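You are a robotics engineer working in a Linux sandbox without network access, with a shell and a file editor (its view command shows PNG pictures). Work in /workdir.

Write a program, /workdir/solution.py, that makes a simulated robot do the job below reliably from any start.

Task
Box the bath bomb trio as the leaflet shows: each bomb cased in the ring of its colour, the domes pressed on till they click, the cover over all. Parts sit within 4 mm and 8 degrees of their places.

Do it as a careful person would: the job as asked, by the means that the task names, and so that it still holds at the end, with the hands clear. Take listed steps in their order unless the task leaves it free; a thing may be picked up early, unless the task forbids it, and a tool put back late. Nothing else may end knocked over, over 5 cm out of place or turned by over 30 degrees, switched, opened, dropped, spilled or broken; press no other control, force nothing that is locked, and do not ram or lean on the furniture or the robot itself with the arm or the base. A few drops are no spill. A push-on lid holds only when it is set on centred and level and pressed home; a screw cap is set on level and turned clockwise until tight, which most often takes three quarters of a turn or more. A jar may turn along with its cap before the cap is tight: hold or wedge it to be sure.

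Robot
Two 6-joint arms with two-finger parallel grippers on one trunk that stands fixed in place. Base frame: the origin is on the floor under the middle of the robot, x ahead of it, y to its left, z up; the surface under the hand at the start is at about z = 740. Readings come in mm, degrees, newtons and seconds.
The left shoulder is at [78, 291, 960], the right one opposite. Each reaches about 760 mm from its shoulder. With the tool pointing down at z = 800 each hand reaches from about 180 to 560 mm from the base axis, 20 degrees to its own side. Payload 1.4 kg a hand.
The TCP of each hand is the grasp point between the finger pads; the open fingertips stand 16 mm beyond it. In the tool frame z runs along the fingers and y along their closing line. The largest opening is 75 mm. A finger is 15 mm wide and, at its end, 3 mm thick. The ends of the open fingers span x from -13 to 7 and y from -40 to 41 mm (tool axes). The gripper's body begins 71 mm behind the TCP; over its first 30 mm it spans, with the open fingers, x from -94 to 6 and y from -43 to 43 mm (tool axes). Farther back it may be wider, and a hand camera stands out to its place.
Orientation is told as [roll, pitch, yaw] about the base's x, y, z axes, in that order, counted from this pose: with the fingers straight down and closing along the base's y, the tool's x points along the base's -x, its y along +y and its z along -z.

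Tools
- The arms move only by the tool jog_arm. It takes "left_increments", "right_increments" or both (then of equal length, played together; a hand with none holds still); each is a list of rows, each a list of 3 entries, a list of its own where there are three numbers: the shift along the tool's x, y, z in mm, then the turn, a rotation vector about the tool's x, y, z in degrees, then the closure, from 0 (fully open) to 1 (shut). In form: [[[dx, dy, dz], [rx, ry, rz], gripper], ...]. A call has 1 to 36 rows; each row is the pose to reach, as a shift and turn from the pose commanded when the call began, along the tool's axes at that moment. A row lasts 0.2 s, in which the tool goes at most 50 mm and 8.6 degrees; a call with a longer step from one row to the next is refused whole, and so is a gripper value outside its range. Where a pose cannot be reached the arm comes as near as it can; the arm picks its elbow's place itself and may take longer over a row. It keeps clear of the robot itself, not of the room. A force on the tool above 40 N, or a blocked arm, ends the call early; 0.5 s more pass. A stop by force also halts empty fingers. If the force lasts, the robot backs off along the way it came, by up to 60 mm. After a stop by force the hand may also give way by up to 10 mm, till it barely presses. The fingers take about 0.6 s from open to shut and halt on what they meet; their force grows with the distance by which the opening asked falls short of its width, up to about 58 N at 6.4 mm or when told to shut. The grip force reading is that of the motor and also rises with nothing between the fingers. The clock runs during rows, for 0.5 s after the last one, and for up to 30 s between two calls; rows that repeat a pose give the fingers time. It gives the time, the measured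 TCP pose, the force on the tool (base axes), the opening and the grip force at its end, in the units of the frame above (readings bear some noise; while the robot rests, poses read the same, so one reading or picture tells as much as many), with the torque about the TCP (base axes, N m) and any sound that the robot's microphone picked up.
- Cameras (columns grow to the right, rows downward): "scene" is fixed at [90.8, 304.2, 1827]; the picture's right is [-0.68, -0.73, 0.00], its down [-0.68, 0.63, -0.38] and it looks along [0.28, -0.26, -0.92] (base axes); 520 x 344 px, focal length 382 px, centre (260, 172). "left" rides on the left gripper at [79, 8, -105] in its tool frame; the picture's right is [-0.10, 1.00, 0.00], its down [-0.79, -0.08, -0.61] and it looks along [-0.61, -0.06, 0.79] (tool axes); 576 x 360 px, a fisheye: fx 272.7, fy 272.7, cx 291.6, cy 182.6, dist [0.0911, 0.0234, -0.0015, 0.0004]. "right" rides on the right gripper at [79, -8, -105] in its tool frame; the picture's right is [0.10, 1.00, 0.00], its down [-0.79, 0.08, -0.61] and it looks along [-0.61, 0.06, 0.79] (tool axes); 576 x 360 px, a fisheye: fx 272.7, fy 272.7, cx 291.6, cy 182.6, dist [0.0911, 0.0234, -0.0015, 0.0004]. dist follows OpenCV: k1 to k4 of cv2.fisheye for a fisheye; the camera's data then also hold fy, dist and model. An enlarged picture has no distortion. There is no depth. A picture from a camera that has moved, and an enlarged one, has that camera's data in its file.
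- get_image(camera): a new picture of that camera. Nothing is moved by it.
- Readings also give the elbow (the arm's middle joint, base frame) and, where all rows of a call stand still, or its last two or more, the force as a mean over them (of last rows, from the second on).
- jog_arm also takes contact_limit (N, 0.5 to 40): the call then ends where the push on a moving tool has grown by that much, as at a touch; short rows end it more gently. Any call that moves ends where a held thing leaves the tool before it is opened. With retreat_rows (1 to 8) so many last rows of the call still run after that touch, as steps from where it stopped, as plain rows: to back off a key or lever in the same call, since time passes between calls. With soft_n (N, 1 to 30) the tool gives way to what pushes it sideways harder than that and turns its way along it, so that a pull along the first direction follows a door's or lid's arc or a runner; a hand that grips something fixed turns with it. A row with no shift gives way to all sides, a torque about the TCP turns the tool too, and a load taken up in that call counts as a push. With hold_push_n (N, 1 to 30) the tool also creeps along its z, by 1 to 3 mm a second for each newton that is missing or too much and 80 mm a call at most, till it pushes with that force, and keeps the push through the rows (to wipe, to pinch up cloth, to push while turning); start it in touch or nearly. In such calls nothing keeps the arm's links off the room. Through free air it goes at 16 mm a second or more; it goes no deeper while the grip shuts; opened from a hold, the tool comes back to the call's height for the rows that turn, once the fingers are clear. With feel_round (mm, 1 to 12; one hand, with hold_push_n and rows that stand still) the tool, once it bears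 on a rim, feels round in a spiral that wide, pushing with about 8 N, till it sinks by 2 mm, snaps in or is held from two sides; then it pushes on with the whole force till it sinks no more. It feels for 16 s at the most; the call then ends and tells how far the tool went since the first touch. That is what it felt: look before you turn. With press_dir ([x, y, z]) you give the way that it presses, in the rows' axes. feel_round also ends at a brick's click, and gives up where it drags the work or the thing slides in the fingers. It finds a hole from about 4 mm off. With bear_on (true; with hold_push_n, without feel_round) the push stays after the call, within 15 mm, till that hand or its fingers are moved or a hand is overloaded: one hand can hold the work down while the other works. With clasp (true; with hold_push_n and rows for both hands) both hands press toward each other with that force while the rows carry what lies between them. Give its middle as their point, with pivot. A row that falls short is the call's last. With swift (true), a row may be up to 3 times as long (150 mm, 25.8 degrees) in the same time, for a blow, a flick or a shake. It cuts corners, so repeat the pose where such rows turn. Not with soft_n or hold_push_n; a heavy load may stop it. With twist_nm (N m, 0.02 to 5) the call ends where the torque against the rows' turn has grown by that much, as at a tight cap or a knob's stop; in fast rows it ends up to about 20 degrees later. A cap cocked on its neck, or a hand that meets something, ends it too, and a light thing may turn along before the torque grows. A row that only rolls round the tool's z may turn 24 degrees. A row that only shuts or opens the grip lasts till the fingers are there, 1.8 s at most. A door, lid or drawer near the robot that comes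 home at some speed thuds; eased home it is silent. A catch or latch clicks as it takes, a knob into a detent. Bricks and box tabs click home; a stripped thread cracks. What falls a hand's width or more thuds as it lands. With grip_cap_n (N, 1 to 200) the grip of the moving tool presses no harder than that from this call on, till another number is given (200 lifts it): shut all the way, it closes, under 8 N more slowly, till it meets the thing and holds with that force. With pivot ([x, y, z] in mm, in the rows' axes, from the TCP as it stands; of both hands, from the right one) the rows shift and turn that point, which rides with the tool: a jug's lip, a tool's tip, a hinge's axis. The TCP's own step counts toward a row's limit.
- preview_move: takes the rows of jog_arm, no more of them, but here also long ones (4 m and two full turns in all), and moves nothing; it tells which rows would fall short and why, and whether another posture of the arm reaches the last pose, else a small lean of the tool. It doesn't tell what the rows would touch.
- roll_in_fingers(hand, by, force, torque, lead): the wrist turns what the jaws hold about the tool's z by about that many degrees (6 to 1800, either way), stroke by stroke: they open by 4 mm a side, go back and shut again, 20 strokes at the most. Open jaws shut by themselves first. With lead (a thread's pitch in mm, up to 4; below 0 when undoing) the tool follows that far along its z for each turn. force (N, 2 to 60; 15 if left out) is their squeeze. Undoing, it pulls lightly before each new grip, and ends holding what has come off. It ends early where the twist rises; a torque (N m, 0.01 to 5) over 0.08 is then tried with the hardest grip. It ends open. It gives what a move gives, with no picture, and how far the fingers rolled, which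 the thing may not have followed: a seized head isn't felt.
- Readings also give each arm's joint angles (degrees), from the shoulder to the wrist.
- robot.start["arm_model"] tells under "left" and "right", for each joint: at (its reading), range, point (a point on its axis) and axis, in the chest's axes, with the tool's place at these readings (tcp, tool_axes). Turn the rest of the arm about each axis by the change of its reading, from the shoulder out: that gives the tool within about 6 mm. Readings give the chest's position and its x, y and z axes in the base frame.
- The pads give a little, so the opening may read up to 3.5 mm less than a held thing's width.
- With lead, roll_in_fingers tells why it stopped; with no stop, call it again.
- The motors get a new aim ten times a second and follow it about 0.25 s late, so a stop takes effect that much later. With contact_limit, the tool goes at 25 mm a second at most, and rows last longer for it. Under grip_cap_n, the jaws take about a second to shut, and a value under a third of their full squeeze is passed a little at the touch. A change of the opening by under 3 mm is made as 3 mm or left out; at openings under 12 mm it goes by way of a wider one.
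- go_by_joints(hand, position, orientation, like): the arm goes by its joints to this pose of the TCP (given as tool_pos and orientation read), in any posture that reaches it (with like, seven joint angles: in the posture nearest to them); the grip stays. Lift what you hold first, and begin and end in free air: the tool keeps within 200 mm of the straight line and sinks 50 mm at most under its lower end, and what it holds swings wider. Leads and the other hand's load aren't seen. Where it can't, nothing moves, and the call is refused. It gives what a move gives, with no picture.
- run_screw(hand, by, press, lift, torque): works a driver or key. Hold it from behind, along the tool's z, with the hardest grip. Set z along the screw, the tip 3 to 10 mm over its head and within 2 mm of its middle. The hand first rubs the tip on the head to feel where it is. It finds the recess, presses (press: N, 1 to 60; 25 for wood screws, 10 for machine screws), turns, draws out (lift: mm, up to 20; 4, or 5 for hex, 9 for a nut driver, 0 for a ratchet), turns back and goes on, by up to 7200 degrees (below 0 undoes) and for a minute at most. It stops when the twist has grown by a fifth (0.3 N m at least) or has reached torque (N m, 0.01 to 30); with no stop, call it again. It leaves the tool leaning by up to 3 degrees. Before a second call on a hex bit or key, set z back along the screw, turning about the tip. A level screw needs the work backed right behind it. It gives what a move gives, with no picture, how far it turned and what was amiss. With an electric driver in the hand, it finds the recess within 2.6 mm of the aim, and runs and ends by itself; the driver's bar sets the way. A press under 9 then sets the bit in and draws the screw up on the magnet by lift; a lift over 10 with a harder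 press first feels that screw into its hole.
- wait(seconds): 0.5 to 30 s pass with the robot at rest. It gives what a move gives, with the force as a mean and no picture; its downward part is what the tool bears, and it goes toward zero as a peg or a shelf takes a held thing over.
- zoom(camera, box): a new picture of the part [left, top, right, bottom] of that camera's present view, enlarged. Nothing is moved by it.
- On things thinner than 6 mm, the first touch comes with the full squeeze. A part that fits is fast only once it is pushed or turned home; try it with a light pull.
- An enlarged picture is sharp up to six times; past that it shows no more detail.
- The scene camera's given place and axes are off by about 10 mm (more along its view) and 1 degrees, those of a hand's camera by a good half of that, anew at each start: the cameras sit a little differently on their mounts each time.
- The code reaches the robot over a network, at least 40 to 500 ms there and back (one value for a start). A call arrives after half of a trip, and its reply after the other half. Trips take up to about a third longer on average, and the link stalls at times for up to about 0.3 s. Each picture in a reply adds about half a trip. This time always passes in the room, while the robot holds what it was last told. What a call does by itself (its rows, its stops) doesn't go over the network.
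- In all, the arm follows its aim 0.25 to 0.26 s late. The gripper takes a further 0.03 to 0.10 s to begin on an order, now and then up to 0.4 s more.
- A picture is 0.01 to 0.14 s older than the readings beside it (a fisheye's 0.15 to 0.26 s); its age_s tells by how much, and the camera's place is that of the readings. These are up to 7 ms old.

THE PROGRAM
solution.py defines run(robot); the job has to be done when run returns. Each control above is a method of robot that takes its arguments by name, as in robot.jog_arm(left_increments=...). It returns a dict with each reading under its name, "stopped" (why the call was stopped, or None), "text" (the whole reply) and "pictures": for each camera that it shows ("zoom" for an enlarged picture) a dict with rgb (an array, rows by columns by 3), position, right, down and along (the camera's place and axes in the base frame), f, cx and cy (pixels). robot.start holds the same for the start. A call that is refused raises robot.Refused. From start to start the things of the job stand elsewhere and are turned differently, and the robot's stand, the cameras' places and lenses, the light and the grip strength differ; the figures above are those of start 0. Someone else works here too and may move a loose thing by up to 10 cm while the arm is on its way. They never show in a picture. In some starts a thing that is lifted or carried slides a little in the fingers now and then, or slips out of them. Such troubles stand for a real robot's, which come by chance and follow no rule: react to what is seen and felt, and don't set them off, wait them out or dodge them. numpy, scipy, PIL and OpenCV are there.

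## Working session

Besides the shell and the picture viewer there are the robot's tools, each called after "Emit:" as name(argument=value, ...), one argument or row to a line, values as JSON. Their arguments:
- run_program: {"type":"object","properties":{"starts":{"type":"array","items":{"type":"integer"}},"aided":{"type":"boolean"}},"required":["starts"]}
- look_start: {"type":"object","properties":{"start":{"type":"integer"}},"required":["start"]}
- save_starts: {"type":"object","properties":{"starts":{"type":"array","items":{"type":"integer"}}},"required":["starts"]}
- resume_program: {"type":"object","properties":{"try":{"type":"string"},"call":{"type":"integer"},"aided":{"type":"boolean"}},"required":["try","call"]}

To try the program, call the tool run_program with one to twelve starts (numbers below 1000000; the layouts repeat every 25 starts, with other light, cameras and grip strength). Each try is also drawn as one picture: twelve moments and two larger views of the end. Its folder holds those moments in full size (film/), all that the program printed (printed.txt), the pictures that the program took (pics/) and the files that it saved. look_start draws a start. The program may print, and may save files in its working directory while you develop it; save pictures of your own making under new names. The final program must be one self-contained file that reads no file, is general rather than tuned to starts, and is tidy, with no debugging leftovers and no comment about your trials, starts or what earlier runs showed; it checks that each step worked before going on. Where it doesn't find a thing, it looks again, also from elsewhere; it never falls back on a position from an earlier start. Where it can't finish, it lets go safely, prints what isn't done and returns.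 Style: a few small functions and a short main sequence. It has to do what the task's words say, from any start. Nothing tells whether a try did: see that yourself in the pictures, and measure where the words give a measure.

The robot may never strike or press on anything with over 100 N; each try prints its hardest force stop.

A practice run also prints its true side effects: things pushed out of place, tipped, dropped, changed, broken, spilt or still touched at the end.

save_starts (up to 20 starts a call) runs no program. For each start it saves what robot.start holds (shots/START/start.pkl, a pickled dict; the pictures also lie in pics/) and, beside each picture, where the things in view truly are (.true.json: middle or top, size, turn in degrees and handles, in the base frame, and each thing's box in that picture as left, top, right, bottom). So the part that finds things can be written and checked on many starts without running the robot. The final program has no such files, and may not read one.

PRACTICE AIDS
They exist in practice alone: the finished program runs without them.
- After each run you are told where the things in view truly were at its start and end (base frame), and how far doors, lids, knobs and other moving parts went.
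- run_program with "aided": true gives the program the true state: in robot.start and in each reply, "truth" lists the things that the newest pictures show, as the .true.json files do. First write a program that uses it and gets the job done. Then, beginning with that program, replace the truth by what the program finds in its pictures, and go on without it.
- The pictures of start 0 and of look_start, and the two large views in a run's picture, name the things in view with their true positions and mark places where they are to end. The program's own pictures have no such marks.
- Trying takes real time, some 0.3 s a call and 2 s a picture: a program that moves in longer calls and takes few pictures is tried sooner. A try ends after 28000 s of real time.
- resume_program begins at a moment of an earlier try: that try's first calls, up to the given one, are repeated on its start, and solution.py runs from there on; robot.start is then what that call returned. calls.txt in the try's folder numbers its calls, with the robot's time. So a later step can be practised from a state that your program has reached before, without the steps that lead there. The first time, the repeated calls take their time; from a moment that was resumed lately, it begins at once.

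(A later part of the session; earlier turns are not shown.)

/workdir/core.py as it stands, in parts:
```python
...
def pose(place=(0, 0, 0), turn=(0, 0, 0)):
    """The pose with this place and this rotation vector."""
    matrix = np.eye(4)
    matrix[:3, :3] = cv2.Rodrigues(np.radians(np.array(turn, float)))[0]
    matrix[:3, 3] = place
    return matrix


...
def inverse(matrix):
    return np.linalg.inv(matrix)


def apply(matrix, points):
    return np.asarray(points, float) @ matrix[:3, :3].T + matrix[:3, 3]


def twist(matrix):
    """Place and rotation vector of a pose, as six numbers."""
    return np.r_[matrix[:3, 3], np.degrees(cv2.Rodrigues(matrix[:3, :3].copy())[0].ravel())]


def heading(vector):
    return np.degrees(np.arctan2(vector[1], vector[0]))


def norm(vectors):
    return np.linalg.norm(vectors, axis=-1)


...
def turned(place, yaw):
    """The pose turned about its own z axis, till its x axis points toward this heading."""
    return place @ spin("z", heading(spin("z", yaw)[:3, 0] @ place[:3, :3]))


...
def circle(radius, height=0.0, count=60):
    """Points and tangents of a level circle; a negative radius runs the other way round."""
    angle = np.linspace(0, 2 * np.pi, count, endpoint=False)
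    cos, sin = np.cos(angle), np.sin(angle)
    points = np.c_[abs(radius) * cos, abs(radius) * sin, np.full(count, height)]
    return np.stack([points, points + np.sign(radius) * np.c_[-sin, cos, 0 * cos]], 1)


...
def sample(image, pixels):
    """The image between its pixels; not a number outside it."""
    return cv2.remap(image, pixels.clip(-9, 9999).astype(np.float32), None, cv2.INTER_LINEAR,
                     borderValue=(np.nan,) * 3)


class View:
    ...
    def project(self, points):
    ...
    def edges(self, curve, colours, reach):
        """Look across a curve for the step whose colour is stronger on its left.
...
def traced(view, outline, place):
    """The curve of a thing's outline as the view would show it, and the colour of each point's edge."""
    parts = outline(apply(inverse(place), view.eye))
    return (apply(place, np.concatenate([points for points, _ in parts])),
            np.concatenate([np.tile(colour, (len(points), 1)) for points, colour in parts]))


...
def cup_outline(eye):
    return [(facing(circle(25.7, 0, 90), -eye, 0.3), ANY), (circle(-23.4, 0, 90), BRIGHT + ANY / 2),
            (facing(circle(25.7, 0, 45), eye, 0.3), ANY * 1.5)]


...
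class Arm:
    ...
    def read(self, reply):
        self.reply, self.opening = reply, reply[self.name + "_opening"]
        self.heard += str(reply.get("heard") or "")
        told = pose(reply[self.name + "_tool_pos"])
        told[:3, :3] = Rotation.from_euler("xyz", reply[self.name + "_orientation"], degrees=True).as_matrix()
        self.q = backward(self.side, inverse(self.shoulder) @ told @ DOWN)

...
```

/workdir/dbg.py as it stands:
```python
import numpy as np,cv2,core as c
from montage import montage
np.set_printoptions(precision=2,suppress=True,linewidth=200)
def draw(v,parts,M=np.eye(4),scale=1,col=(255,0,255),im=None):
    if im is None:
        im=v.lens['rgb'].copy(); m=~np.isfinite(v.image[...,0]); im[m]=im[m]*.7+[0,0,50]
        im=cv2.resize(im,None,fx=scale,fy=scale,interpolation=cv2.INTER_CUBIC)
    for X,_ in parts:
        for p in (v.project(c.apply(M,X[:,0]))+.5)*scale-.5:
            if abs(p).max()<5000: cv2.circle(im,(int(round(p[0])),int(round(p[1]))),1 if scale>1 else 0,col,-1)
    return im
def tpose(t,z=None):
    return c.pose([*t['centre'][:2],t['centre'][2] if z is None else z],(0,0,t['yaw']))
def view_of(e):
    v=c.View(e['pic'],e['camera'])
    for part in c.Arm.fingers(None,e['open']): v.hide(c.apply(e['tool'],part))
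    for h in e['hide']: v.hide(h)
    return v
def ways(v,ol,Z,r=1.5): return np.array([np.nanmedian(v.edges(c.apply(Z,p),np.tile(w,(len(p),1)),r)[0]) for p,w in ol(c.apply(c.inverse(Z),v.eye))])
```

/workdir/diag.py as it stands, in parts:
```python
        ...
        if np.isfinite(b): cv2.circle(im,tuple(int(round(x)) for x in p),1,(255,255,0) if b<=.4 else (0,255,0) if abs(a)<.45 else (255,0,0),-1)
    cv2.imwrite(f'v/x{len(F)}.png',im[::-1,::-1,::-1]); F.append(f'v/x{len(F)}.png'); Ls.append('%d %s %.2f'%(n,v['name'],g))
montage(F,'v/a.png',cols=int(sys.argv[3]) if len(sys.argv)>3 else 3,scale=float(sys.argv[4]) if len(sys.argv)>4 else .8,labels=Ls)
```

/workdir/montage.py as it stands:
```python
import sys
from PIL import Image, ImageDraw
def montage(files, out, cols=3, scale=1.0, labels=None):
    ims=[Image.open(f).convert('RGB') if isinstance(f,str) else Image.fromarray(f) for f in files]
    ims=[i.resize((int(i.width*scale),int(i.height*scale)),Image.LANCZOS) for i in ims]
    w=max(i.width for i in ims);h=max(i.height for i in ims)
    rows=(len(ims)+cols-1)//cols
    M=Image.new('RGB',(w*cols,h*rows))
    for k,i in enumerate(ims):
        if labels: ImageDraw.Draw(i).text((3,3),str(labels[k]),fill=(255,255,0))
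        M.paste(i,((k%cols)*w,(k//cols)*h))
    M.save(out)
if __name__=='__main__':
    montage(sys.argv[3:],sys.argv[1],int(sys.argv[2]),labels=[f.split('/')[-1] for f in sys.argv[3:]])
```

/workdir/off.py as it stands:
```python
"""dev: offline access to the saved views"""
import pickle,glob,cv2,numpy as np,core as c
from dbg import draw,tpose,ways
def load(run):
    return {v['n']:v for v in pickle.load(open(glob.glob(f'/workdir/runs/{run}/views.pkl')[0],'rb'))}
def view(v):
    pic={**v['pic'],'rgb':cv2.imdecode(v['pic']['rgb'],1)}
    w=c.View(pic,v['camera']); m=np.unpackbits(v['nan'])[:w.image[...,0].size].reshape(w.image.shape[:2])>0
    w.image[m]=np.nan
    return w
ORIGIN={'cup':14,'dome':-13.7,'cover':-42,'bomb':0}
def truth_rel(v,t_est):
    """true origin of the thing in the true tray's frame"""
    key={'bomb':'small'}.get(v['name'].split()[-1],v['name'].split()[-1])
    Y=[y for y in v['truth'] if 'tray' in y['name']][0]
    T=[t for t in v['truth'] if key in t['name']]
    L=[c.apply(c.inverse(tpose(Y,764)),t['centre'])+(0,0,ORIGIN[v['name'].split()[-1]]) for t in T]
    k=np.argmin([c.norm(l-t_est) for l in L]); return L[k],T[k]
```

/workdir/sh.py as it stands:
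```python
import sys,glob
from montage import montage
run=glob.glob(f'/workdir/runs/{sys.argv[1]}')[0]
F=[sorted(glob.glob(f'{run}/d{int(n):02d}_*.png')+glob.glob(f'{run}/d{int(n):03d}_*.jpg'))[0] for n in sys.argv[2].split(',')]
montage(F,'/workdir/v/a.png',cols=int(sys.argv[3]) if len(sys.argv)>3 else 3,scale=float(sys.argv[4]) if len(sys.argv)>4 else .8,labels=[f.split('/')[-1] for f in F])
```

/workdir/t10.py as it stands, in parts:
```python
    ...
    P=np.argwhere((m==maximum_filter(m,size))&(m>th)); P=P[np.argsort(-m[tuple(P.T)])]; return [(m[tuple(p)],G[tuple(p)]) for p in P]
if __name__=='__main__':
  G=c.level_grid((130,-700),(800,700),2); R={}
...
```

View /workdir/v/a.png

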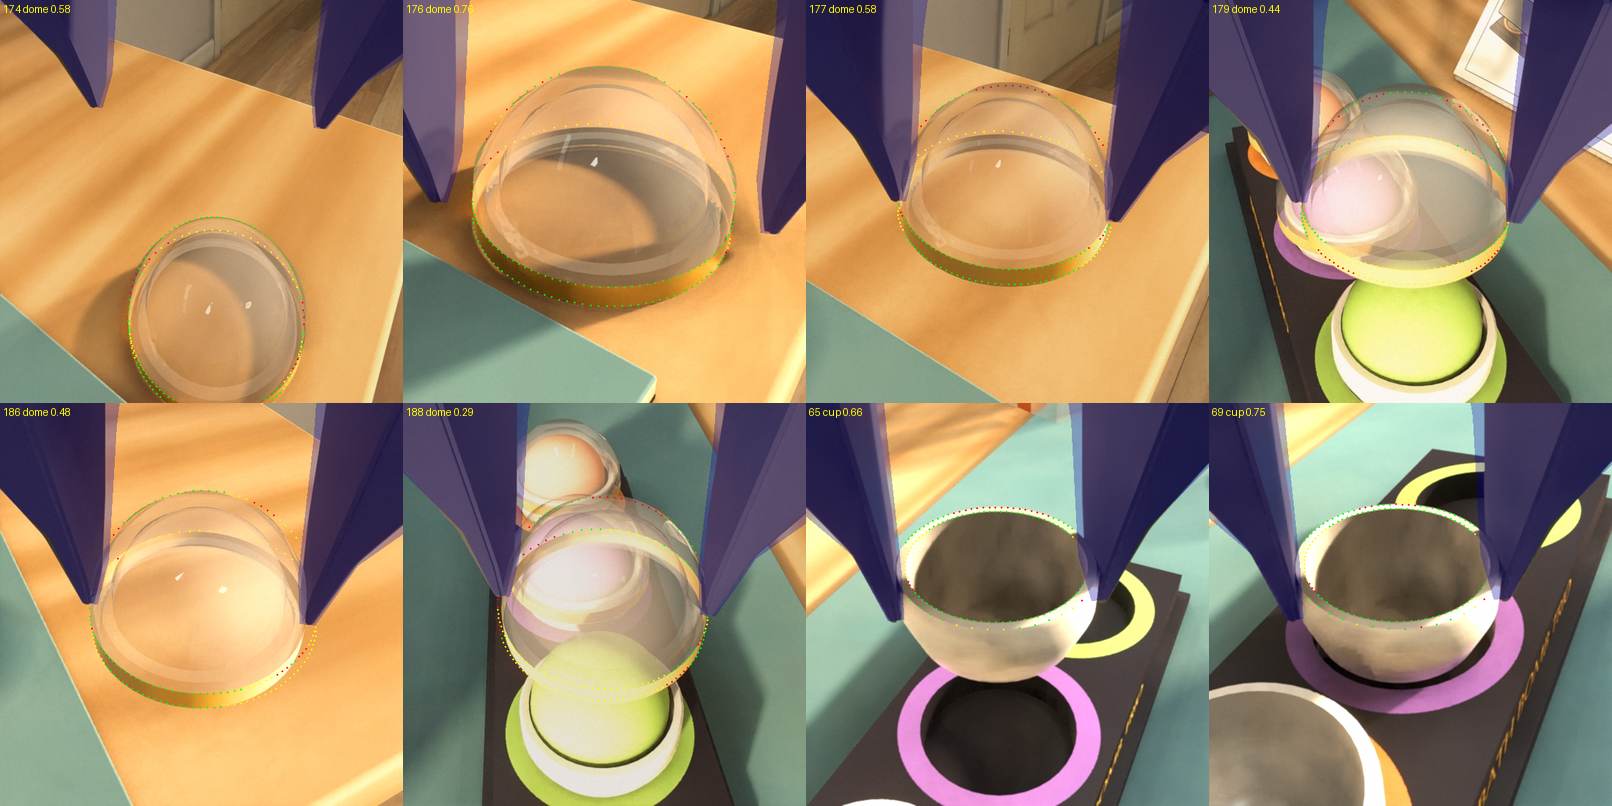

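```bash
cd /workdir && sed -n '/LOOSE/,$p' runs/029_start18/log.txt | grep -v "iden_\|TEXT" | cut -c1-150 | head -100
```

```text
 174  LOOSE ora[614 401] pur[478 239] gre[489 156] cup[706 339] cup[631 196] cup[620 106] dom[ 459 -269] dom[ 443 -414] dom[ 537 -394] cov[ 636 -340]
 174  PLAN l r592 lean35 swing0 c2.9 w52 -> l r551 lean35 swing0 c2.8 w52 
 191     48 meas_cup 0.92 (621.3 106.7 774.5|-0.6 0.1) d(0.8 1.4 -1.6)  T(629, 110, 760) t0
 194     49 meas_cup 0.69 (621.2 107.1 774.3|-0.5 -0.1) d(-0.2 0.3 -0.2)  T(629, 110, 760) t0
 199      settle [-4.3 -1.1 -7.3] -0.2 step [-0.61 -0.59  0.38  0.  ] got [-0.38 -0.1   0.77 -0.03] e-0.1
 201      settle [-2.3  1.1 -2.6] 0.3 step [-0.18 -0.43 -0.35  0.  ] got [-0.02 -0.43 -0.48  0.04] e-0.1
 203      settle [-0.2 -0.9 -1.3] -0.0 step [-0.14  0.05  0.29  0.  ] got [-0.12 -0.19  0.22  0.03] e0.2
 206     50 meas_cup 0.69 (621.2 107.0 773.9|-0.5 -0.1) d(-0.0 -0.1 -0.4)  T(629, 110, 760) t0
 209      settle [-2.  -0.5 -2.2] -0.2 step [-0.15 -0.36  0.18  0.  ] got [-0.09 -0.18  0.19 -0.01] e0.2
 211      settle [-1.9 -1.3 -1.7] -0.2 step [-0.09 -0.4   0.41  0.  ] got [-0.   -1.17  0.5   0.03] e-0.0
 213      settle [2.9 1.  0.8] 0.2 step [ 0.    0.74 -0.33  0.  ] got [-0.04  0.71 -0.42 -0.05] e0.0
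 213     51 meas_cup 0.70 (620.6 106.0 774.1|-0.5 -0.1) d(-0.2 -1.1 0.2)  T(629, 110, 760) t0
 220     52 meas_cup 0.84 (618.8 107.4 806.2|-0.3 -0.2) d(-2.5 0.7 0.8) op48.8 T(630, 110, 791) t0
 228     53 meas_cup 0.67 (510.1 -17.0 826.1|0.4 -0.4) d(-0.3 0.0 0.1) op48.8 T(522, -16, 812) t0 rel(-65.5 0.8)
 228     54 read_tray 1.00 (490.3 -81.7 763.5|-0.1 0.1|-108.8) d(-0.3 0.6 -0.5)  T(501, -78, 755) t0 y-108
 232     55 meas_cup 0.64 (510.3 -17.4 797.7|0.5 0.0) d(-0.2 0.0 0.0) op48.8 T(523, -16, 783) t0 rel(-65.8 1.8)
 232     56 read_tray 1.00 (489.7 -81.7 763.5|-0.0 0.2|-108.9) d(-0.1 0.0 -0.5)  T(501, -78, 755) t0 y-108
 235     57 meas_cup 0.64 (511.8 -19.4 784.9|0.1 0.2) d(-0.0 -0.0 0.0) op48.8 T(525, -18, 770) t0 rel(-65.2 1.9)
 235     58 read_tray 0.99 (490.3 -83.0 764.0|0.0 0.1|-109.2) d(1.0 1.0 -0.0)  T(502, -79, 755) t0 y-109
 240      settle [-1.3 -1.  -0.8] 0.2 step [ 0.   -0.34  0.34  0.  ] got [ 0.01  0.06  0.19 -0.01] e-0.1
 242      settle [-1.1 -0.6 -0.7] 0.1 step [ 0.   -0.28  0.2   0.  ] got [-0.04 -0.16  0.1   0.01] e0.1
 244      settle [-0.9  0.6 -0.6] 0.3 step [ 0.   -0.24 -0.21  0.  ] got [-0.06 -0.45 -0.04  0.1 ] e0.1
 244     59 meas_cup 0.64 (513.4 -18.7 785.9|-0.3 0.4) d(-0.0 -0.0 0.0) op48.8 T(527, -18, 771) t1 rel(-65.8 3.8)
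 244     60 read_tray 0.99 (490.5 -82.2 764.0|0.1 0.2|-109.3) d(0.1 0.9 0.0)  T(502, -79, 755) t0 y-109
 244   over [ 0.5 -0.8  3.1  0.5]
 253   sunk [-0.1 -0.9  1.7  0.4] False
 253   ENTER cup False
 253     61 meas_cup 0.64 (512.4 -18.6 784.4|-0.3 0.2) d(-0.0 -0.0 0.0) op48.8 T(527, -18, 770) t1 rel(-66.4 2.5)
 253     62 read_tray 0.98 (490.0 -82.3 763.1|0.1 0.1|-109.3) d(0.4 0.5 -0.9)  T(503, -80, 755) t0 y-109
 253   over [ 0.7 -1.   2.4  0.6]
 262   sunk [ 0.7 -1.3  1.7  0.5] False
 262   ENTER cup False
 262     63 meas_cup 0.64 (512.2 -18.6 784.1|-0.2 0.2) d(-0.1 0.0 0.0) op48.8 T(527, -18, 770) t1 rel(-66.4 2.5)
 262     64 read_tray 0.99 (490.2 -82.6 763.4|0.1 0.0|-109.5) d(0.6 0.8 -0.6)  T(503, -80, 755) t0 y-109
 266      settle [-2.5 -0.4 -1.1] 0.7 step [ 0.   -0.63  0.14  0.  ] got [-0.02 -0.63  0.29  0.01] e-0.1
 268      settle [0.2 0.7 0. ] 1.0 step [ 0.    0.04 -0.25  0.  ] got [ 0.01  0.04 -0.35 -0.07] e-0.0
 268     65 meas_cup 0.63 (515.1 -19.1 786.5|-0.9 0.6) d(0.1 -0.0 -0.0) op48.8 T(530, -20, 771) t1 rel(-65.2 5.0)
 268     66 read_tray 0.99 (491.5 -81.9 764.4|0.1 0.1|-109.7) d(-0.5 1.8 0.4)  T(504, -80, 755) t0 y-109
 272      settle [-0.9 -0.7  0. ] 1.2 step [ 0.   -0.22  0.23  0.  ] got [-0.05 -0.17  0.1   0.01] e0.1
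 274      settle [-0.7  0.3  0. ] 1.4 step [ 0.   -0.18 -0.11  0.  ] got [ 0.02 -0.36 -0.1   0.01] e-0.1
 274     67 meas_cup 0.64 (516.2 -19.5 787.2|-1.3 0.9) d(0.1 0.0 -0.0) op48.8 T(531, -21, 772) t2 rel(-64.7 5.2)
 274     68 read_tray 0.98 (491.9 -81.6 764.0|0.1 0.1|-109.7) d(-0.9 2.1 0.0)  T(504, -80, 755) t0 y-110
 279      settle [-0.1 -0.8  0. ] 1.4 step [ 0.   -0.03  0.26  0.  ] got [-0.02  0.    0.2  -0.  ] e0.0
 279     69 meas_cup 0.62 (515.6 -18.9 787.3|-1.4 0.7) d(-0.1 0.0 0.0) op48.8 T(532, -20, 773) t2 rel(-66.0 5.8)
 279     70 read_tray 0.99 (491.2 -81.4 763.9|0.1 0.0|-109.5) d(-0.9 1.4 -0.1)  T(504, -80, 755) t0 y-110
 279   over [ 0.8 -1.   4.4  1.4]
 288   sunk [-0.4 -2.6  2.7  1.3] False
 288   ENTER cup False
 288  TROUBLE the cup doesn't go in
 299   release at (-220.0 66.5 10.7|0.1 -1.1)
 328     71 read_tray 1.00 (493.8 -83.5 764.3|-0.2 0.1|-110.4) d(-0.4 -0.3 0.3)  T(505, -81, 755) t0 y-110
 328 BOX cup orange call 190 cpu 24 drag [[[0.2, 0.0], [0.2, 0.0], [-0.1, -0.0]], [[0.0, 0.0], [0.0, 0.0], [0.0, 0.0]]]
 328  PLAN l r596 lean35 swing15 c3.5 w52 -> l r551 lean35 swing30 c3.2 w52 
 343     72 meas_cup 0.87 (628.2 102.5 774.3|-0.5 -0.4) d(4.8 -2.2 -0.5)  T(641, 106, 760) t0
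 346     73 meas_cup 0.72 (627.3 102.7 774.2|-0.3 -0.3) d(-0.9 0.1 -0.1)  T(641, 106, 760) t0
 351      settle [-2.2  1.1 -5.5] -0.0 step [-0.52 -0.12 -0.32  0.  ] got [-0.29  0.12 -0.07 -0.01] e-0.3
 353     74 meas_cup 0.69 (622.1 102.3 775.3|0.7 -0.0) d(-5.1 -0.8 1.1)  T(641, 106, 760) t0
 357      settle [ 5.2  1.9 -2.8] 0.1 step [-0.61  1.84 -0.65  0.  ] got [-0.55  1.7  -0.75  0.01] e-0.1
 357     75 meas_cup 0.69 (627.2 103.0 774.2|-0.4 -0.3) d(5.1 1.1 -1.1)  T(641, 106, 760) t0
 361      settle [-3.9 -2.1  1.6] -0.3 step [ 0.39 -1.3   0.7   0.  ] got [ 0.5  -1.18  0.87  0.02] e0.3
 363      settle [-2.1 -0.2 -2.7] 0.1 step [-0.2  -0.35  0.1   0.  ] got [-0.15 -0.35  0.    0.06] e-0.0
 363     76 meas_cup 0.66 (627.2 103.7 774.1|-0.5 -0.2) d(-0.0 0.7 -0.1)  T(641, 106, 760) t0
 370     77 meas_cup 0.75 (628.0 104.2 805.0|-0.6 0.1) d(1.2 0.3 -0.5) op50.3 T(640, 107, 791) t0
 378     78 meas_cup 0.87 (508.2 -17.7 826.3|0.3 -0.3) d(0.1 -0.0 -0.0) op50.3 T(521, -15, 812) t1 rel(-67.5 -7.5)
 378     79 read_tray 1.00 (491.5 -83.1 763.8|-0.2 -0.3|-109.7) d(0.6 2.2 -0.2)  T(505, -81, 755) t0 y-110
 382     80 meas_cup 0.65 (501.8 -19.4 803.0|2.1 2.9) d(-11.4 -1.4 3.9) op50.3 T(527, -18, 785) t1 rel(-66.7 -0.9)
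 382     81 read_tray 1.00 (490.7 -82.0 763.5|-0.3 -0.3|-109.5) d(-0.1 1.1 -0.5)  T(505, -81, 755) t0 y-110
 386     82 meas_cup 0.62 (517.1 -15.1 787.5|-3.4 -5.8) d(4.8 4.2 -1.1) op50.3 T(539, -17, 772) t4 rel(-70.5 5.1)
 386     83 read_tray 1.00 (493.7 -81.8 763.5|-0.2 -0.2|-111.0) d(-1.2 3.9 -0.5)  T(509, -81, 755) t0 y-111
 390      settle [-4.1  2.3  0. ] 1.7 step [ 0.   -1.   -0.74  0.  ] got [ 0.07 -0.43 -0.68  0.07] e-0.2
 392      settle [-1.6 -0.3  0.1] 1.3 step [ 0.   -0.41  0.15  0.  ] got [-0.05 -0.34  0.06 -0.04] e0.1
 392     84 meas_cup 0.70 (523.3 -21.9 786.5|-3.7 -1.9) d(6.2 -2.8 -2.3) op50.3 T(540, -20, 773) t4 rel(-67.8 5.0)
 392     85 read_tray 1.00 (493.0 -82.3 763.8|-0.2 -0.1|-111.1) d(-0.6 3.4 -0.2)  T(510, -81, 755) t0 y-112
 396      settle [5.3 1.  0. ] 1.9 step [ 0.    1.38 -0.42  0.  ] got [-0.05  1.73 -0.52 -0.03] e0.1
 398      settle [-1.7 -0.8 -2.5] 1.5 step [-0.19 -0.29  0.31  0.  ] got [-0.56 -0.85  0.31  0.06] e-0.0
 401      settle [ 2.9 -0.5  2.3] 1.7 step [0.14 0.62 0.14 0.  ] got [0.06 0.14 0.2  0.01] e0.0
 403      settle [ 2.1 -0.2  1.6] 1.7 step [0.09 0.45 0.05 0.  ] got [ 0.13  0.95  0.03 -0.  ] e-0.3
 405      settle [-0.7  0.7  0.3] 1.8 step [ 0.   -0.17 -0.22  0.  ] got [-0.09 -0.34 -0.48 -0.07] e0.1
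 407      settle [ 0.6 -1.2  0.9] 1.4 step [0.   0.13 0.39 0.  ] got [0.05 0.01 0.47 0.04] e-0.1
 407     86 meas_cup 0.65 (517.6 -20.0 789.2|-2.8 -2.5) d(-0.1 -0.0 0.0) op50.3 T(537, -18, 776) t4 rel(-68.5 1.4)
 407     87 read_tray 1.00 (491.2 -83.0 763.4|-0.1 -0.2|-110.9) d(0.6 1.9 -0.6)  T(510, -81, 755) t0 y-112
 411      settle [0.4 1.  1.3] 1.8 step [ 0.1   0.04 -0.33  0.  ] got [ 0.5  -0.12 -0.21 -0.08] e0.2
 413      settle [-0.8  1.3 -2.1] 1.7 step [-0.25  0.02 -0.43  0.  ] got [ 0.   -0.03 -0.62 -0.01] e-0.0
 415      settle [-0.3 -0.8 -2.2] 1.4 step [-0.22  0.08  0.27  0.  ] got [-0.34  0.04  0.37  0.02] e-0.1
 415     88 meas_cup 0.60 (509.3 -16.3 790.2|-2.9 -5.6) d(-7.0 3.2 2.9) op50.3 T(536, -19, 774) t3 rel(-67.2 0.9)
 415     89 read_tray 1.00 (491.1 -82.1 763.5|-0.1 -0.1|-110.5) d(-0.2 1.5 -0.5)  T(510, -81, 755) t0 y-112
 420      settle [-7.4 -1.5  2.3] 1.4 step [ 0.64 -2.    0.61  0.  ] got [ 0.31 -1.87  0.59 -0.06] e-0.1
 422      settle [-0.6  0.   3.2] 1.9 step [ 0.41 -0.47 -0.    0.  ] got [-0.02 -0.29  0.07  0.06] e0.1
 424      settle [ 0.  -0.3  3.3] 1.9 step [ 0.39 -0.31  0.1   0.  ] got [ 0.2  -0.54  0.37 -0.05] e0.1
 426      settle [1.1 0.4 2.1] 2.0 step [ 0.18  0.15 -0.15  0.  ] got [0.03 0.14 0.04 0.03] e-0.0
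 428      settle [0.6 0.7 1.8] 2.1 step [ 0.16  0.06 -0.24  0.  ] got [ 0.02 -0.    0.04  0.06] e0.0
 430      settle [0.6 0.  1.6] 2.1 step [ 0.15  0.03 -0.02  0.  ] got [-0.02 -0.06 -0.02 -0.03] e0.1
 430   over [ 1.9 -1.   6.7  2.1]
 437   sunk [ 0.4 -0.2 -0.1  2. ] False
 437   ENTER cup False
 437     90 meas_cup 0.71 (521.0 -21.6 780.8|-7.2 -0.2) d(6.4 -3.1 -2.0) op50.3 T(543, -21, 768) t7 rel(-68.4 1.3)
 437     91 read_tray 0.99 (494.1 -83.7 763.4|-0.1 -0.1|-112.3) d(0.4 4.8 -0.6)  T(514, -83, 755) t0 y-114
 441      settle [ 1.6 -0.  -4.5] 4.3 step [-0.61  0.91 -0.01  0.  ] got [-0.31  0.78  0.    0.01] e-0.1
 443      settle [ 0.4  1.  -1.5] 4.5 step [-0.23  0.32 -0.35  0.  ] got [-0.09  0.45 -0.44 -0.04] e0.1
 445      settle [-1.6 -0.2 -2.3] 4.2 step [-0.19 -0.24  0.1   0.  ] got [-0.47 -0.56 -0.05 -0.01] e0.1
```

```bash
cd /workdir && python3 sh.py 029_start18 51,52,53,57,78,80 3 0.95
```

```text
(no output)
```

View /workdir/v/a.png

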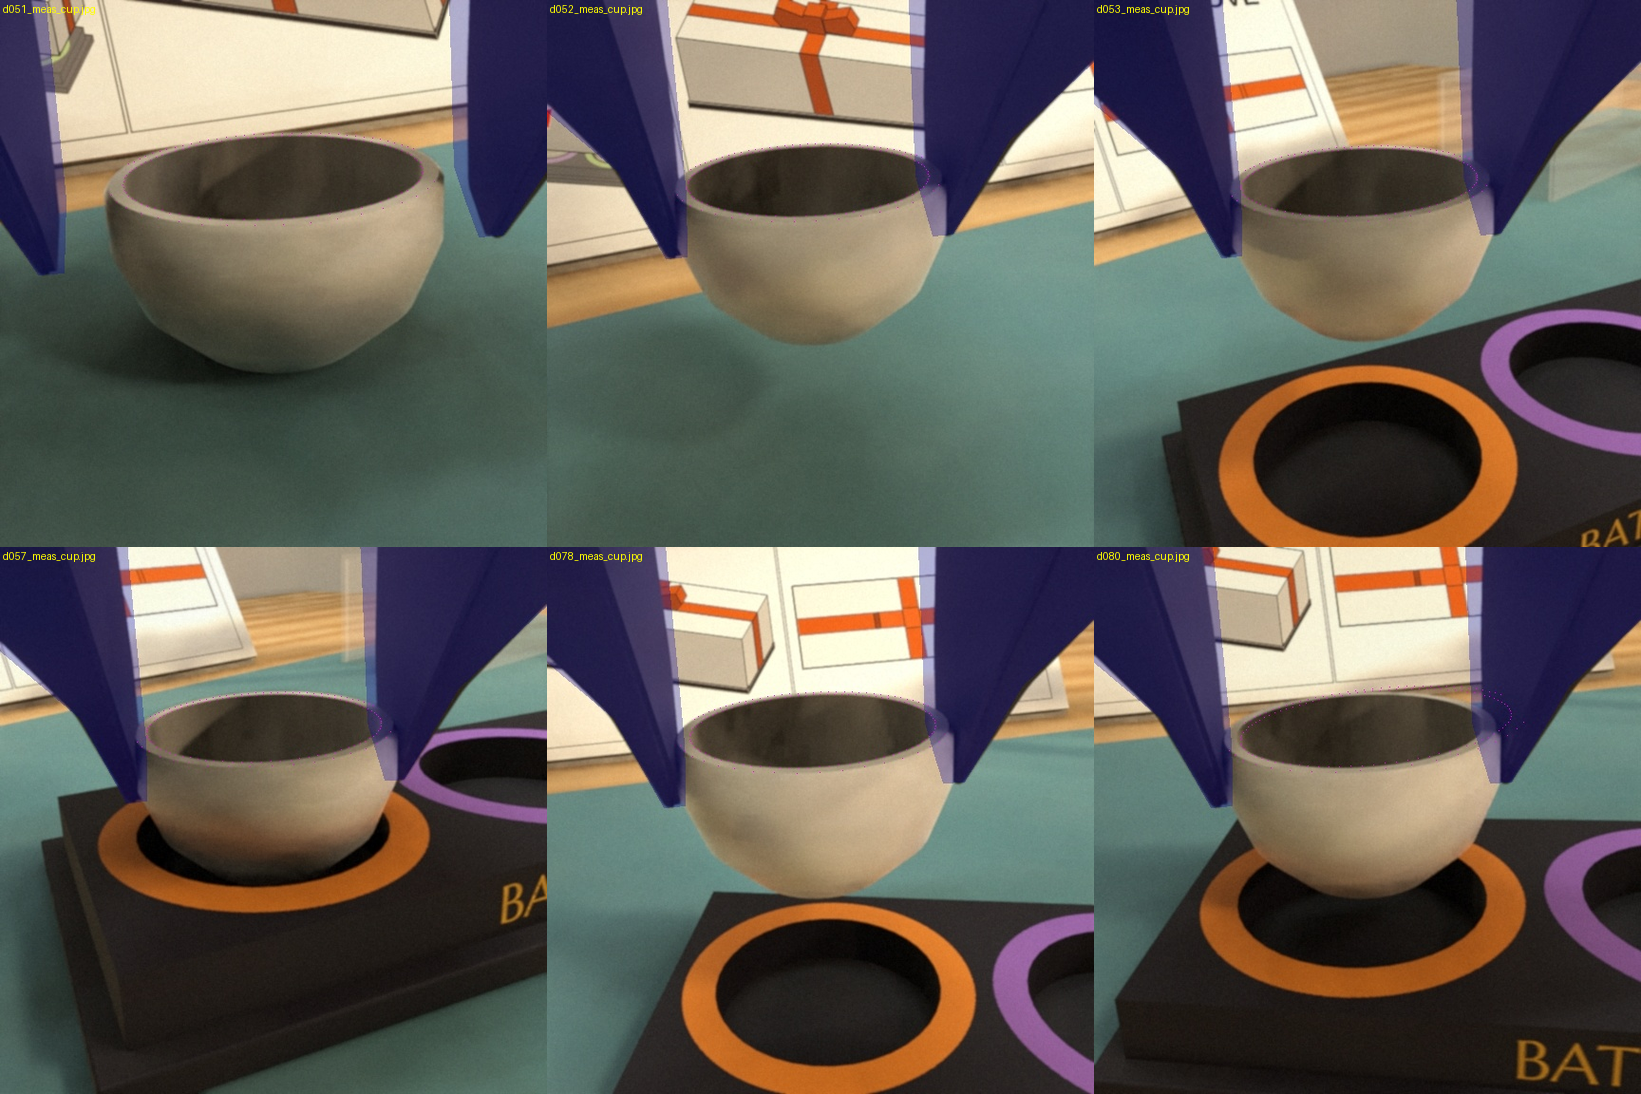

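```bash
cd /workdir && cat > t30.py <<'E'
from off import *
np.set_printoptions(suppress=True,linewidth=220,precision=1)
Z=np.arange(0,-30,-1.)
print(' '*22,Z)
for run in ('029_start18','029_start24','028_start5'):
    V=load(run); k=0
    for n,v in V.items():
        if v['name']=='cup' and v['who']=='measure' and not v['held'] and v['g']>.66 and v['P'][2,3]<777:
            w=view(v); e=c.apply(c.inverse(v['P']),w.eye); el=np.degrees(np.arctan2(e[2],c.norm(e[:2])))
            if el>24: continue
            rgb=np.log(cv2.GaussianBlur(w.lens['rgb'].astype(np.float32),(0,0),.7)+8); rg=rgb[...,0]-rgb[...,1]
            P=c.turned(c.pose(v['P'][:3,3]),c.heading(w.eye-v['P'][:3,3]))
            inside=c.sample(rg,w.project(c.apply(P,[[(24,0,-10)]])))[0,0]; mask=np.float32(rg>inside-.13)
            R=[]
            for z in Z:
                rr=np.arange(1,30,.1); ok=[]
                for r in rr:
                    C=c.circle(r,z,72)[:,0]; C=C[C[:,0]>-1]
                    ok.append(np.nan_to_num(c.sample(mask,w.project(c.apply(P,C))[None])).min()>.5)
                R.append(rr[np.argmin(ok)])
            print(run,'%3d %2d %.2f'%(n,el,v['g']),np.array(R)); k+=1
            if k>3: break
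E
python3 t30.py
```

```text
                       [  0.  -1.  -2.  -3.  -4.  -5.  -6.  -7.  -8.  -9. -10. -11. -12. -13. -14. -15. -16. -17. -18. -19. -20. -21. -22. -23. -24. -25. -26. -27. -28. -29.]
029_start18  49 22 0.69 [25.7 26.4 26.6 26.6 26.6 26.6 26.6 26.3 26.4 26.4 26.3 26.1 25.7 25.3 24.8 24.  23.6 22.  20.2 19.5 18.2 16.5 15.4 14.1 12.3 10.7  9.3  8.   6.7  5.4]
029_start18  50 15 0.69 [25.6 26.4 26.4 26.4 26.4 26.5 26.3 26.1 26.2 26.3 26.5 26.1 25.7 25.3 24.8 24.1 23.2 22.5 22.1 19.  17.6 15.1 13.4 12.2  9.9  7.7  6.6  3.9  2.1  1.3]
029_start18  51 15 0.70 [25.7 26.4 26.5 26.5 26.5 26.5 26.4 26.1 26.2 26.2 26.4 26.1 25.7 25.3 24.9 24.3 23.7 23.1 22.2 21.6 19.  17.3 15.9 13.7 12.1  9.6  7.3  6.   3.6  1.7]
029_start18  73 23 0.72 [25.9 26.5 26.6 26.7 26.6 26.5 26.5 26.4 26.4 26.3 26.2 25.9 25.6 25.1 24.7 23.9 23.4 22.5 21.7 20.5 19.6 18.4 17.  15.6 14.2 13.2 12.  10.8  9.6  8.4]
028_start5  73 23 0.74 [ 1.   1.   1.   1.   1.   1.   1.   1.   1.   1.   1.   1.   1.   1.   1.   1.   1.   1.   1.   1.   1.   1.  29.7 28.4 27.2 26.  24.7 23.3 22.  20.7]
028_start5  74 18 0.69 [ 1.   1.   1.   1.   1.   1.   1.   1.   1.   1.   1.   1.   1.   1.   1.   1.   1.   1.   1.   1.   1.   1.  29.7 28.4 26.8 25.3 23.8 22.2 20.7 19.3]
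028_start5  75 18 0.69 [ 1.   1.   1.   1.   1.   1.   1.   1.   1.   1.   1.   1.   1.   1.   1.   1.   1.   1.   1.   1.   1.   1.  29.9 28.3 26.7 25.3 23.8 22.3 20.7 19.1]
```

```bash
cd /workdir && cat > t31.py <<'E'
from off import *
from scipy.optimize import minimize
np.set_printoptions(suppress=True,linewidth=220,precision=2)
def flanks(profile,eye,pitch=1.5):
    """silhouette of a convex turned body"""
    pts=np.concatenate([c.circle(r,z,120)[:,0] for r,z in profile])
    local=(pts-eye)@np.linalg.svd(eye[None])[2].T
    o=cv2.convexHull(np.float32(1000*local[:,1:]/local[:,:1]),returnPoints=False).ravel()
    C=pts[np.r_[o,o[0]]]; s=np.r_[0,np.cumsum(c.norm(np.diff(C,axis=0)))]; t=np.arange(0,s[-1],pitch)
    cur=np.stack([np.stack([np.interp(t+d,s,C[:,k]) for k in range(3)],1) for d in (0,.3)],1)
    return cur[cur[:,0,2]<-3]
W=[]
for run in ('029_start18','029_start24','028_start5','029_start12','028_start0','028_start22'):
    V=load(run); k=0
    for n,v in V.items():
        if v['name']=='cup' and v['who']=='measure' and not v['held'] and v['g']>.68 and v['P'][2,3]<777:
            w=view(v); P=v['P']; e=c.apply(c.inverse(P),w.eye); el=np.degrees(np.arctan2(e[2],c.norm(e[:2])))
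            if el<36 and k<4: W.append((run,n,w,P,e,el)); k+=1
print(len(W))
def prof(x): return [(x[0],-1),(x[0],x[1]),(x[2],x[3]),(x[4],x[5]),(x[6],x[7]),(x[8],-28)]
def cost(x,reach):
    t=0
    for run,n,w,P,e,el in W:
        C=c.apply(P,flanks(prof(x),e)); way,s,_=w.edges(C,np.tile(c.ANY,(len(C),1)),reach); ok=np.isfinite(s)&(s>.3)
        t+=np.log1p((way[ok]/.3)**2).mean() if ok.sum()>5 else 0
    return t/len(W)
x=np.array([26.5,-10,25,-14,23.4,-17.5,15,-24.5,7])
for reach in (2,1.2):
    r=minimize(cost,x,args=(reach,),method='Powell',options=dict(maxfev=500,xtol=.05,ftol=.003,direc=np.eye(9)*.7)); x=r.x; print(x,r.fun)
from montage import montage
F=[]
for run,n,w,P,e,el in W[::4][:6]:
    C=c.apply(P,flanks(prof(x),e)); im=w.lens['rgb'].copy()
    for p in w.project(C[:,0]): cv2.circle(im,tuple(int(round(a)) for a in p),1,(255,0,255),-1)
    cv2.imwrite(f'v/x{len(F)}.png',im[::-1,::-1,::-1]); F.append(f'v/x{len(F)}.png')
montage(F,'v/a.png',cols=3,scale=.9)
E
time python3 t31.py
```

```text
18
[ 26.56 -10.12  24.05 -14.01  22.36 -20.34  16.49 -23.45   7.9 ] 0.32211774597028814
[ 26.51 -10.19  24.31 -14.01  22.37 -20.34  15.62 -23.45   7.03] 0.2400761738167677
real	0m15.754s
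user	0m15.045s
sys	0m0.654s
```

View /workdir/v/a.png

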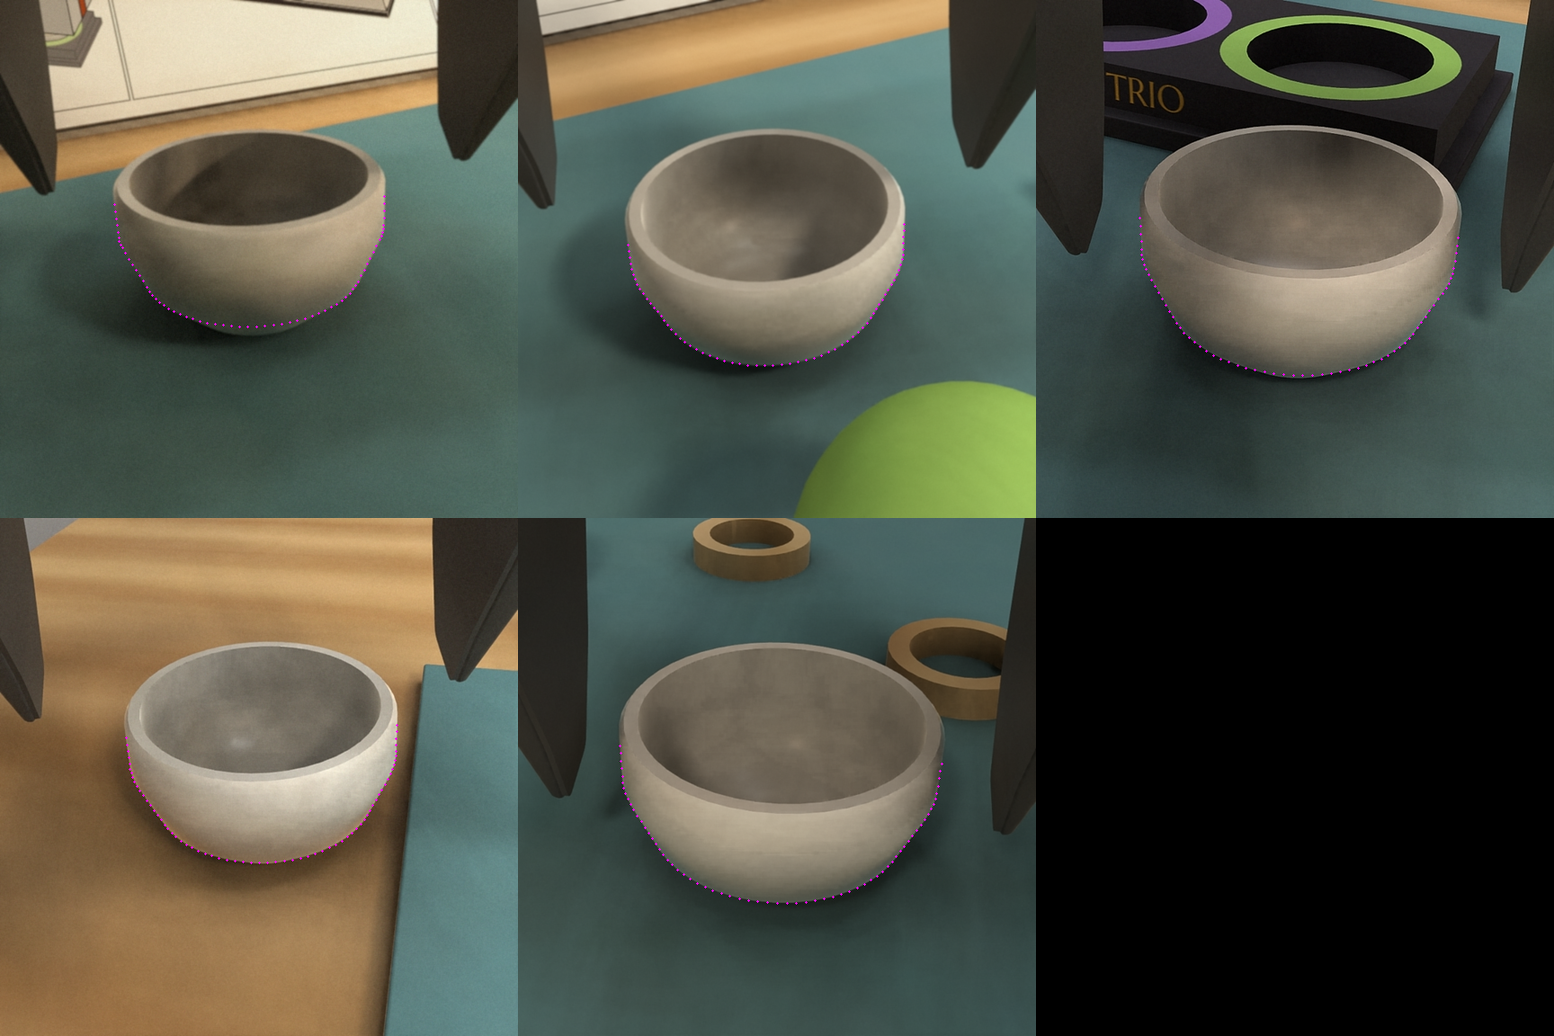

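```bash
cd /workdir && cat > t32.py <<'E'
from off import *
import sys
np.set_printoptions(suppress=True,linewidth=220,precision=2)
src=open('t31.py').read(); exec(src[src.index('def flanks'):src.index('W=[]')])
def ol(foot,sq=1,z=-28):
    def f(e):
        e2=e/(1,sq,1)
        return [(C*(1,sq,1),k) for C,k in c.cup_outline(e2)+[(flanks([(26.5,-1),(26.5,-10.2),(22.4,-20.3),(foot,z)],e2),c.ANY)]]
    return f
def res(w,o,P):
    C,col=c.traced(w,o,P); way,s,_=w.edges(C,col,1); ok=np.isfinite(s)&(s>.3); return np.log1p((way[ok]/.25)**2).mean()
if __name__=='__main__':
  V=load('029_start18')
  for n in (50,51,74,75,76):
    v=V[n]; w=view(v); o=''
    for foot in (9,10,11,12,13,14):
        g,P=c.fit(w,ol(foot),V[75 if n>70 else 51]['P'],c.ROUND,(4,2.5,1.5,1,1)); o+=' %d:%.2f %.2f'%(foot,g,res(w,ol(foot),P))
    print(n,o)
  for run in ('029_start18','029_start24','028_start5','029_start12','028_start0','029_start20'):
    V=load(run)
    for n,v in V.items():
        if v['name']=='cup' and v['held'] and not V[n-1]['held'] and V[n-1]['name']=='cup':
            w=view(v); e=c.apply(c.inverse(v['P']),w.eye); el=np.degrees(np.arctan2(e[2],c.norm(e[:2]))); R=[]
            for sq in np.arange(.88,1.03,.01):
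                g,P=c.fit(w,ol(11,sq),v['guess'],c.ROUND,(4,2.5,1.5,1,1)); R.append((res(w,ol(11,sq),P),sq,g,c.twist(c.inverse(v['guess'])@P)))
            r,sq,g,d=min(R,key=lambda x:x[0])
            print(run,n,'el%d op%.1f (%.3f) best %.2f res %.2f g%.2f'%(el,v['open'],v['open']/52,sq,r,g),d[:5].round(1),'old',c.twist(c.inverse(v['guess'])@v['P'])[:5].round(1),'%.2f'%v['g'])
E
python3 t32.py
```

```text
50  9:0.64 0.69 10:0.65 0.72 11:0.66 0.74 12:0.67 0.84 13:0.70 0.71 14:0.80 0.51
51  9:0.64 0.73 10:0.65 0.75 11:0.67 0.74 12:0.67 0.84 13:0.70 0.72 14:0.78 0.52
74  9:0.62 0.63 10:0.64 0.64 11:0.64 0.66 12:0.65 0.82 13:0.69 0.69 14:0.77 0.49
75  9:0.69 0.66 10:0.65 0.65 11:0.66 0.69 12:0.67 0.84 13:0.69 0.71 14:0.79 0.51
76  9:0.63 0.68 10:0.64 0.64 11:0.65 0.69 12:0.65 0.83 13:0.68 0.70 14:0.77 0.51
029_start18 52 el15 op48.8 (0.938) best 0.96 res 0.57 g0.72 [-0.1  0.4  0.1  0.1 -0. ] old [-2.5  0.7  0.8  0.   0.3] 0.84
029_start18 77 el16 op50.3 (0.967) best 0.96 res 0.74 g0.69 [ 0.1  0.5 -0.1 -0.3  0.1] old [ 1.2  0.3 -0.5 -0.3 -0.1] 0.75
029_start18 100 el16 op50.3 (0.967) best 0.96 res 0.65 g0.66 [-0.  -0.1 -0.  -0.   0.1] old [ 0.8 -0.2 -0.3  0.   0. ] 0.72
029_start24 85 el29 op49.3 (0.948) best 0.96 res 0.44 g0.84 [ 0.1  0.4 -0.4 -0.2  0.1] old [-1.3  0.5  0.4 -0.2  0.4] 0.76
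029_start24 101 el29 op50.0 (0.962) best 0.96 res 0.35 g0.83 [ 0.   1.2 -0.3 -0.2  0. ] old [ 0.5  1.1 -0.5 -0.2 -0.1] 0.77
029_start24 119 el15 op49.3 (0.948) best 0.97 res 0.77 g0.54 [ 1.2 -0.5 -0.4  0.1 -0.1] old [-2.  -0.2  0.5  0.1  0.3] 0.60
029_start24 142 el23 op49.0 (0.942) best 0.97 res 0.55 g0.80 [ 1.2  0.3 -0.2  1.4 -0. ] old [-2.2  0.6  1.4  1.4  0.6] 0.82
028_start5 57 el28 op49.4 (0.950) best 0.96 res 0.13 g0.93 [-0.   0.1 -0.1  0.3 -0. ] old [-1.3 -0.   0.6  0.3  0.3] 0.91
028_start5 76 el18 op49.4 (0.950) best 0.97 res 0.68 g0.59 [ 0.5 -0.2 -0.4  0.1 -0. ] old [-1.8 -0.2  0.5  0.1  0.3] 0.67
028_start5 81 el34 op50.2 (0.965) best 0.96 res 0.08 g0.90 [ 0.5  0.3 -0.3 -0.1 -0.1] old [ 1.   0.3 -0.6 -0.1 -0.3] 0.85
028_start5 97 el38 op49.9 (0.960) best 0.96 res 0.06 g0.91 [ 0.2 -0.2 -0.2 -0.1 -0. ] old [ 0.  -0.2 -0.1 -0.1  0. ] 0.87
028_start5 102 el35 op50.2 (0.965) best 0.96 res 0.03 g0.89 [-0.1  0.3 -0.6  0.2  0. ] old [ 0.5  0.4 -1.   0.2 -0.2] 0.84
029_start12 57 el39 op49.5 (0.952) best 0.96 res 0.09 g0.92 [-0.1  0.2  0.2 -0.   0.2] old [-1.2  0.3  1.2 -0.1  0.7] 0.88
029_start12 73 el29 op49.3 (0.948) best 0.97 res 0.14 g0.89 [ 0.3 -0.5 -0.3 -0.  -0.1] old [-2.1 -0.4  1.2 -0.1  0.6] 0.85
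029_start12 89 el24 op49.5 (0.952) best 0.96 res 0.54 g0.74 [ 0.2 -0.  -0.2  0.2 -0.1] old [-0.8  0.1  0.3  0.2  0.1] 0.73
028_start0 46 el39 op49.1 (0.944) best 0.96 res 0.06 g0.96 [ 0.   0.  -0.2  0.2  0.1] old [-1.5  0.2  1.2  0.2  0.9] 0.94
028_start0 62 el40 op50.1 (0.963) best 0.96 res 0.04 g0.95 [-0.   0.7 -0.1  0.  -0. ] old [ 0.3  0.7 -0.4  0.  -0.2] 0.91
028_start0 76 el41 op50.5 (0.971) best 0.97 res 0.12 g0.87 [ 0.2  0.3 -0.1  0.7 -0.2] old [ 0.5  0.3 -0.4  0.8 -0.4] 0.81
029_start20 45 el16 op50.4 (0.969) best 0.96 res 0.57 g0.72 [-0.1 -0.1 -0.1 -0.2  0.1] old [ 1.1 -0.3 -0.4 -0.2 -0.1] 0.80
029_start20 50 el36 op49.9 (0.960) best 0.96 res 0.48 g0.77 [ 0.1 -0.  -0.2 -0.   0.1] old [ 0.3 -0.  -0.3 -0.   0. ] 0.74
029_start20 64 el35 op49.7 (0.956) best 0.96 res 0.24 g0.90 [-0.3  0.2  0.   0.2  0.1] old [-0.6  0.2  0.2  0.2  0.2] 0.90
029_start20 80 el26 op49.9 (0.960) best 0.95 res 0.81 g0.69 [-0.9 -0.5  0.2  0.1  0.2] old [ 0.  -0.5 -0.3  0.1  0. ] 0.67
```

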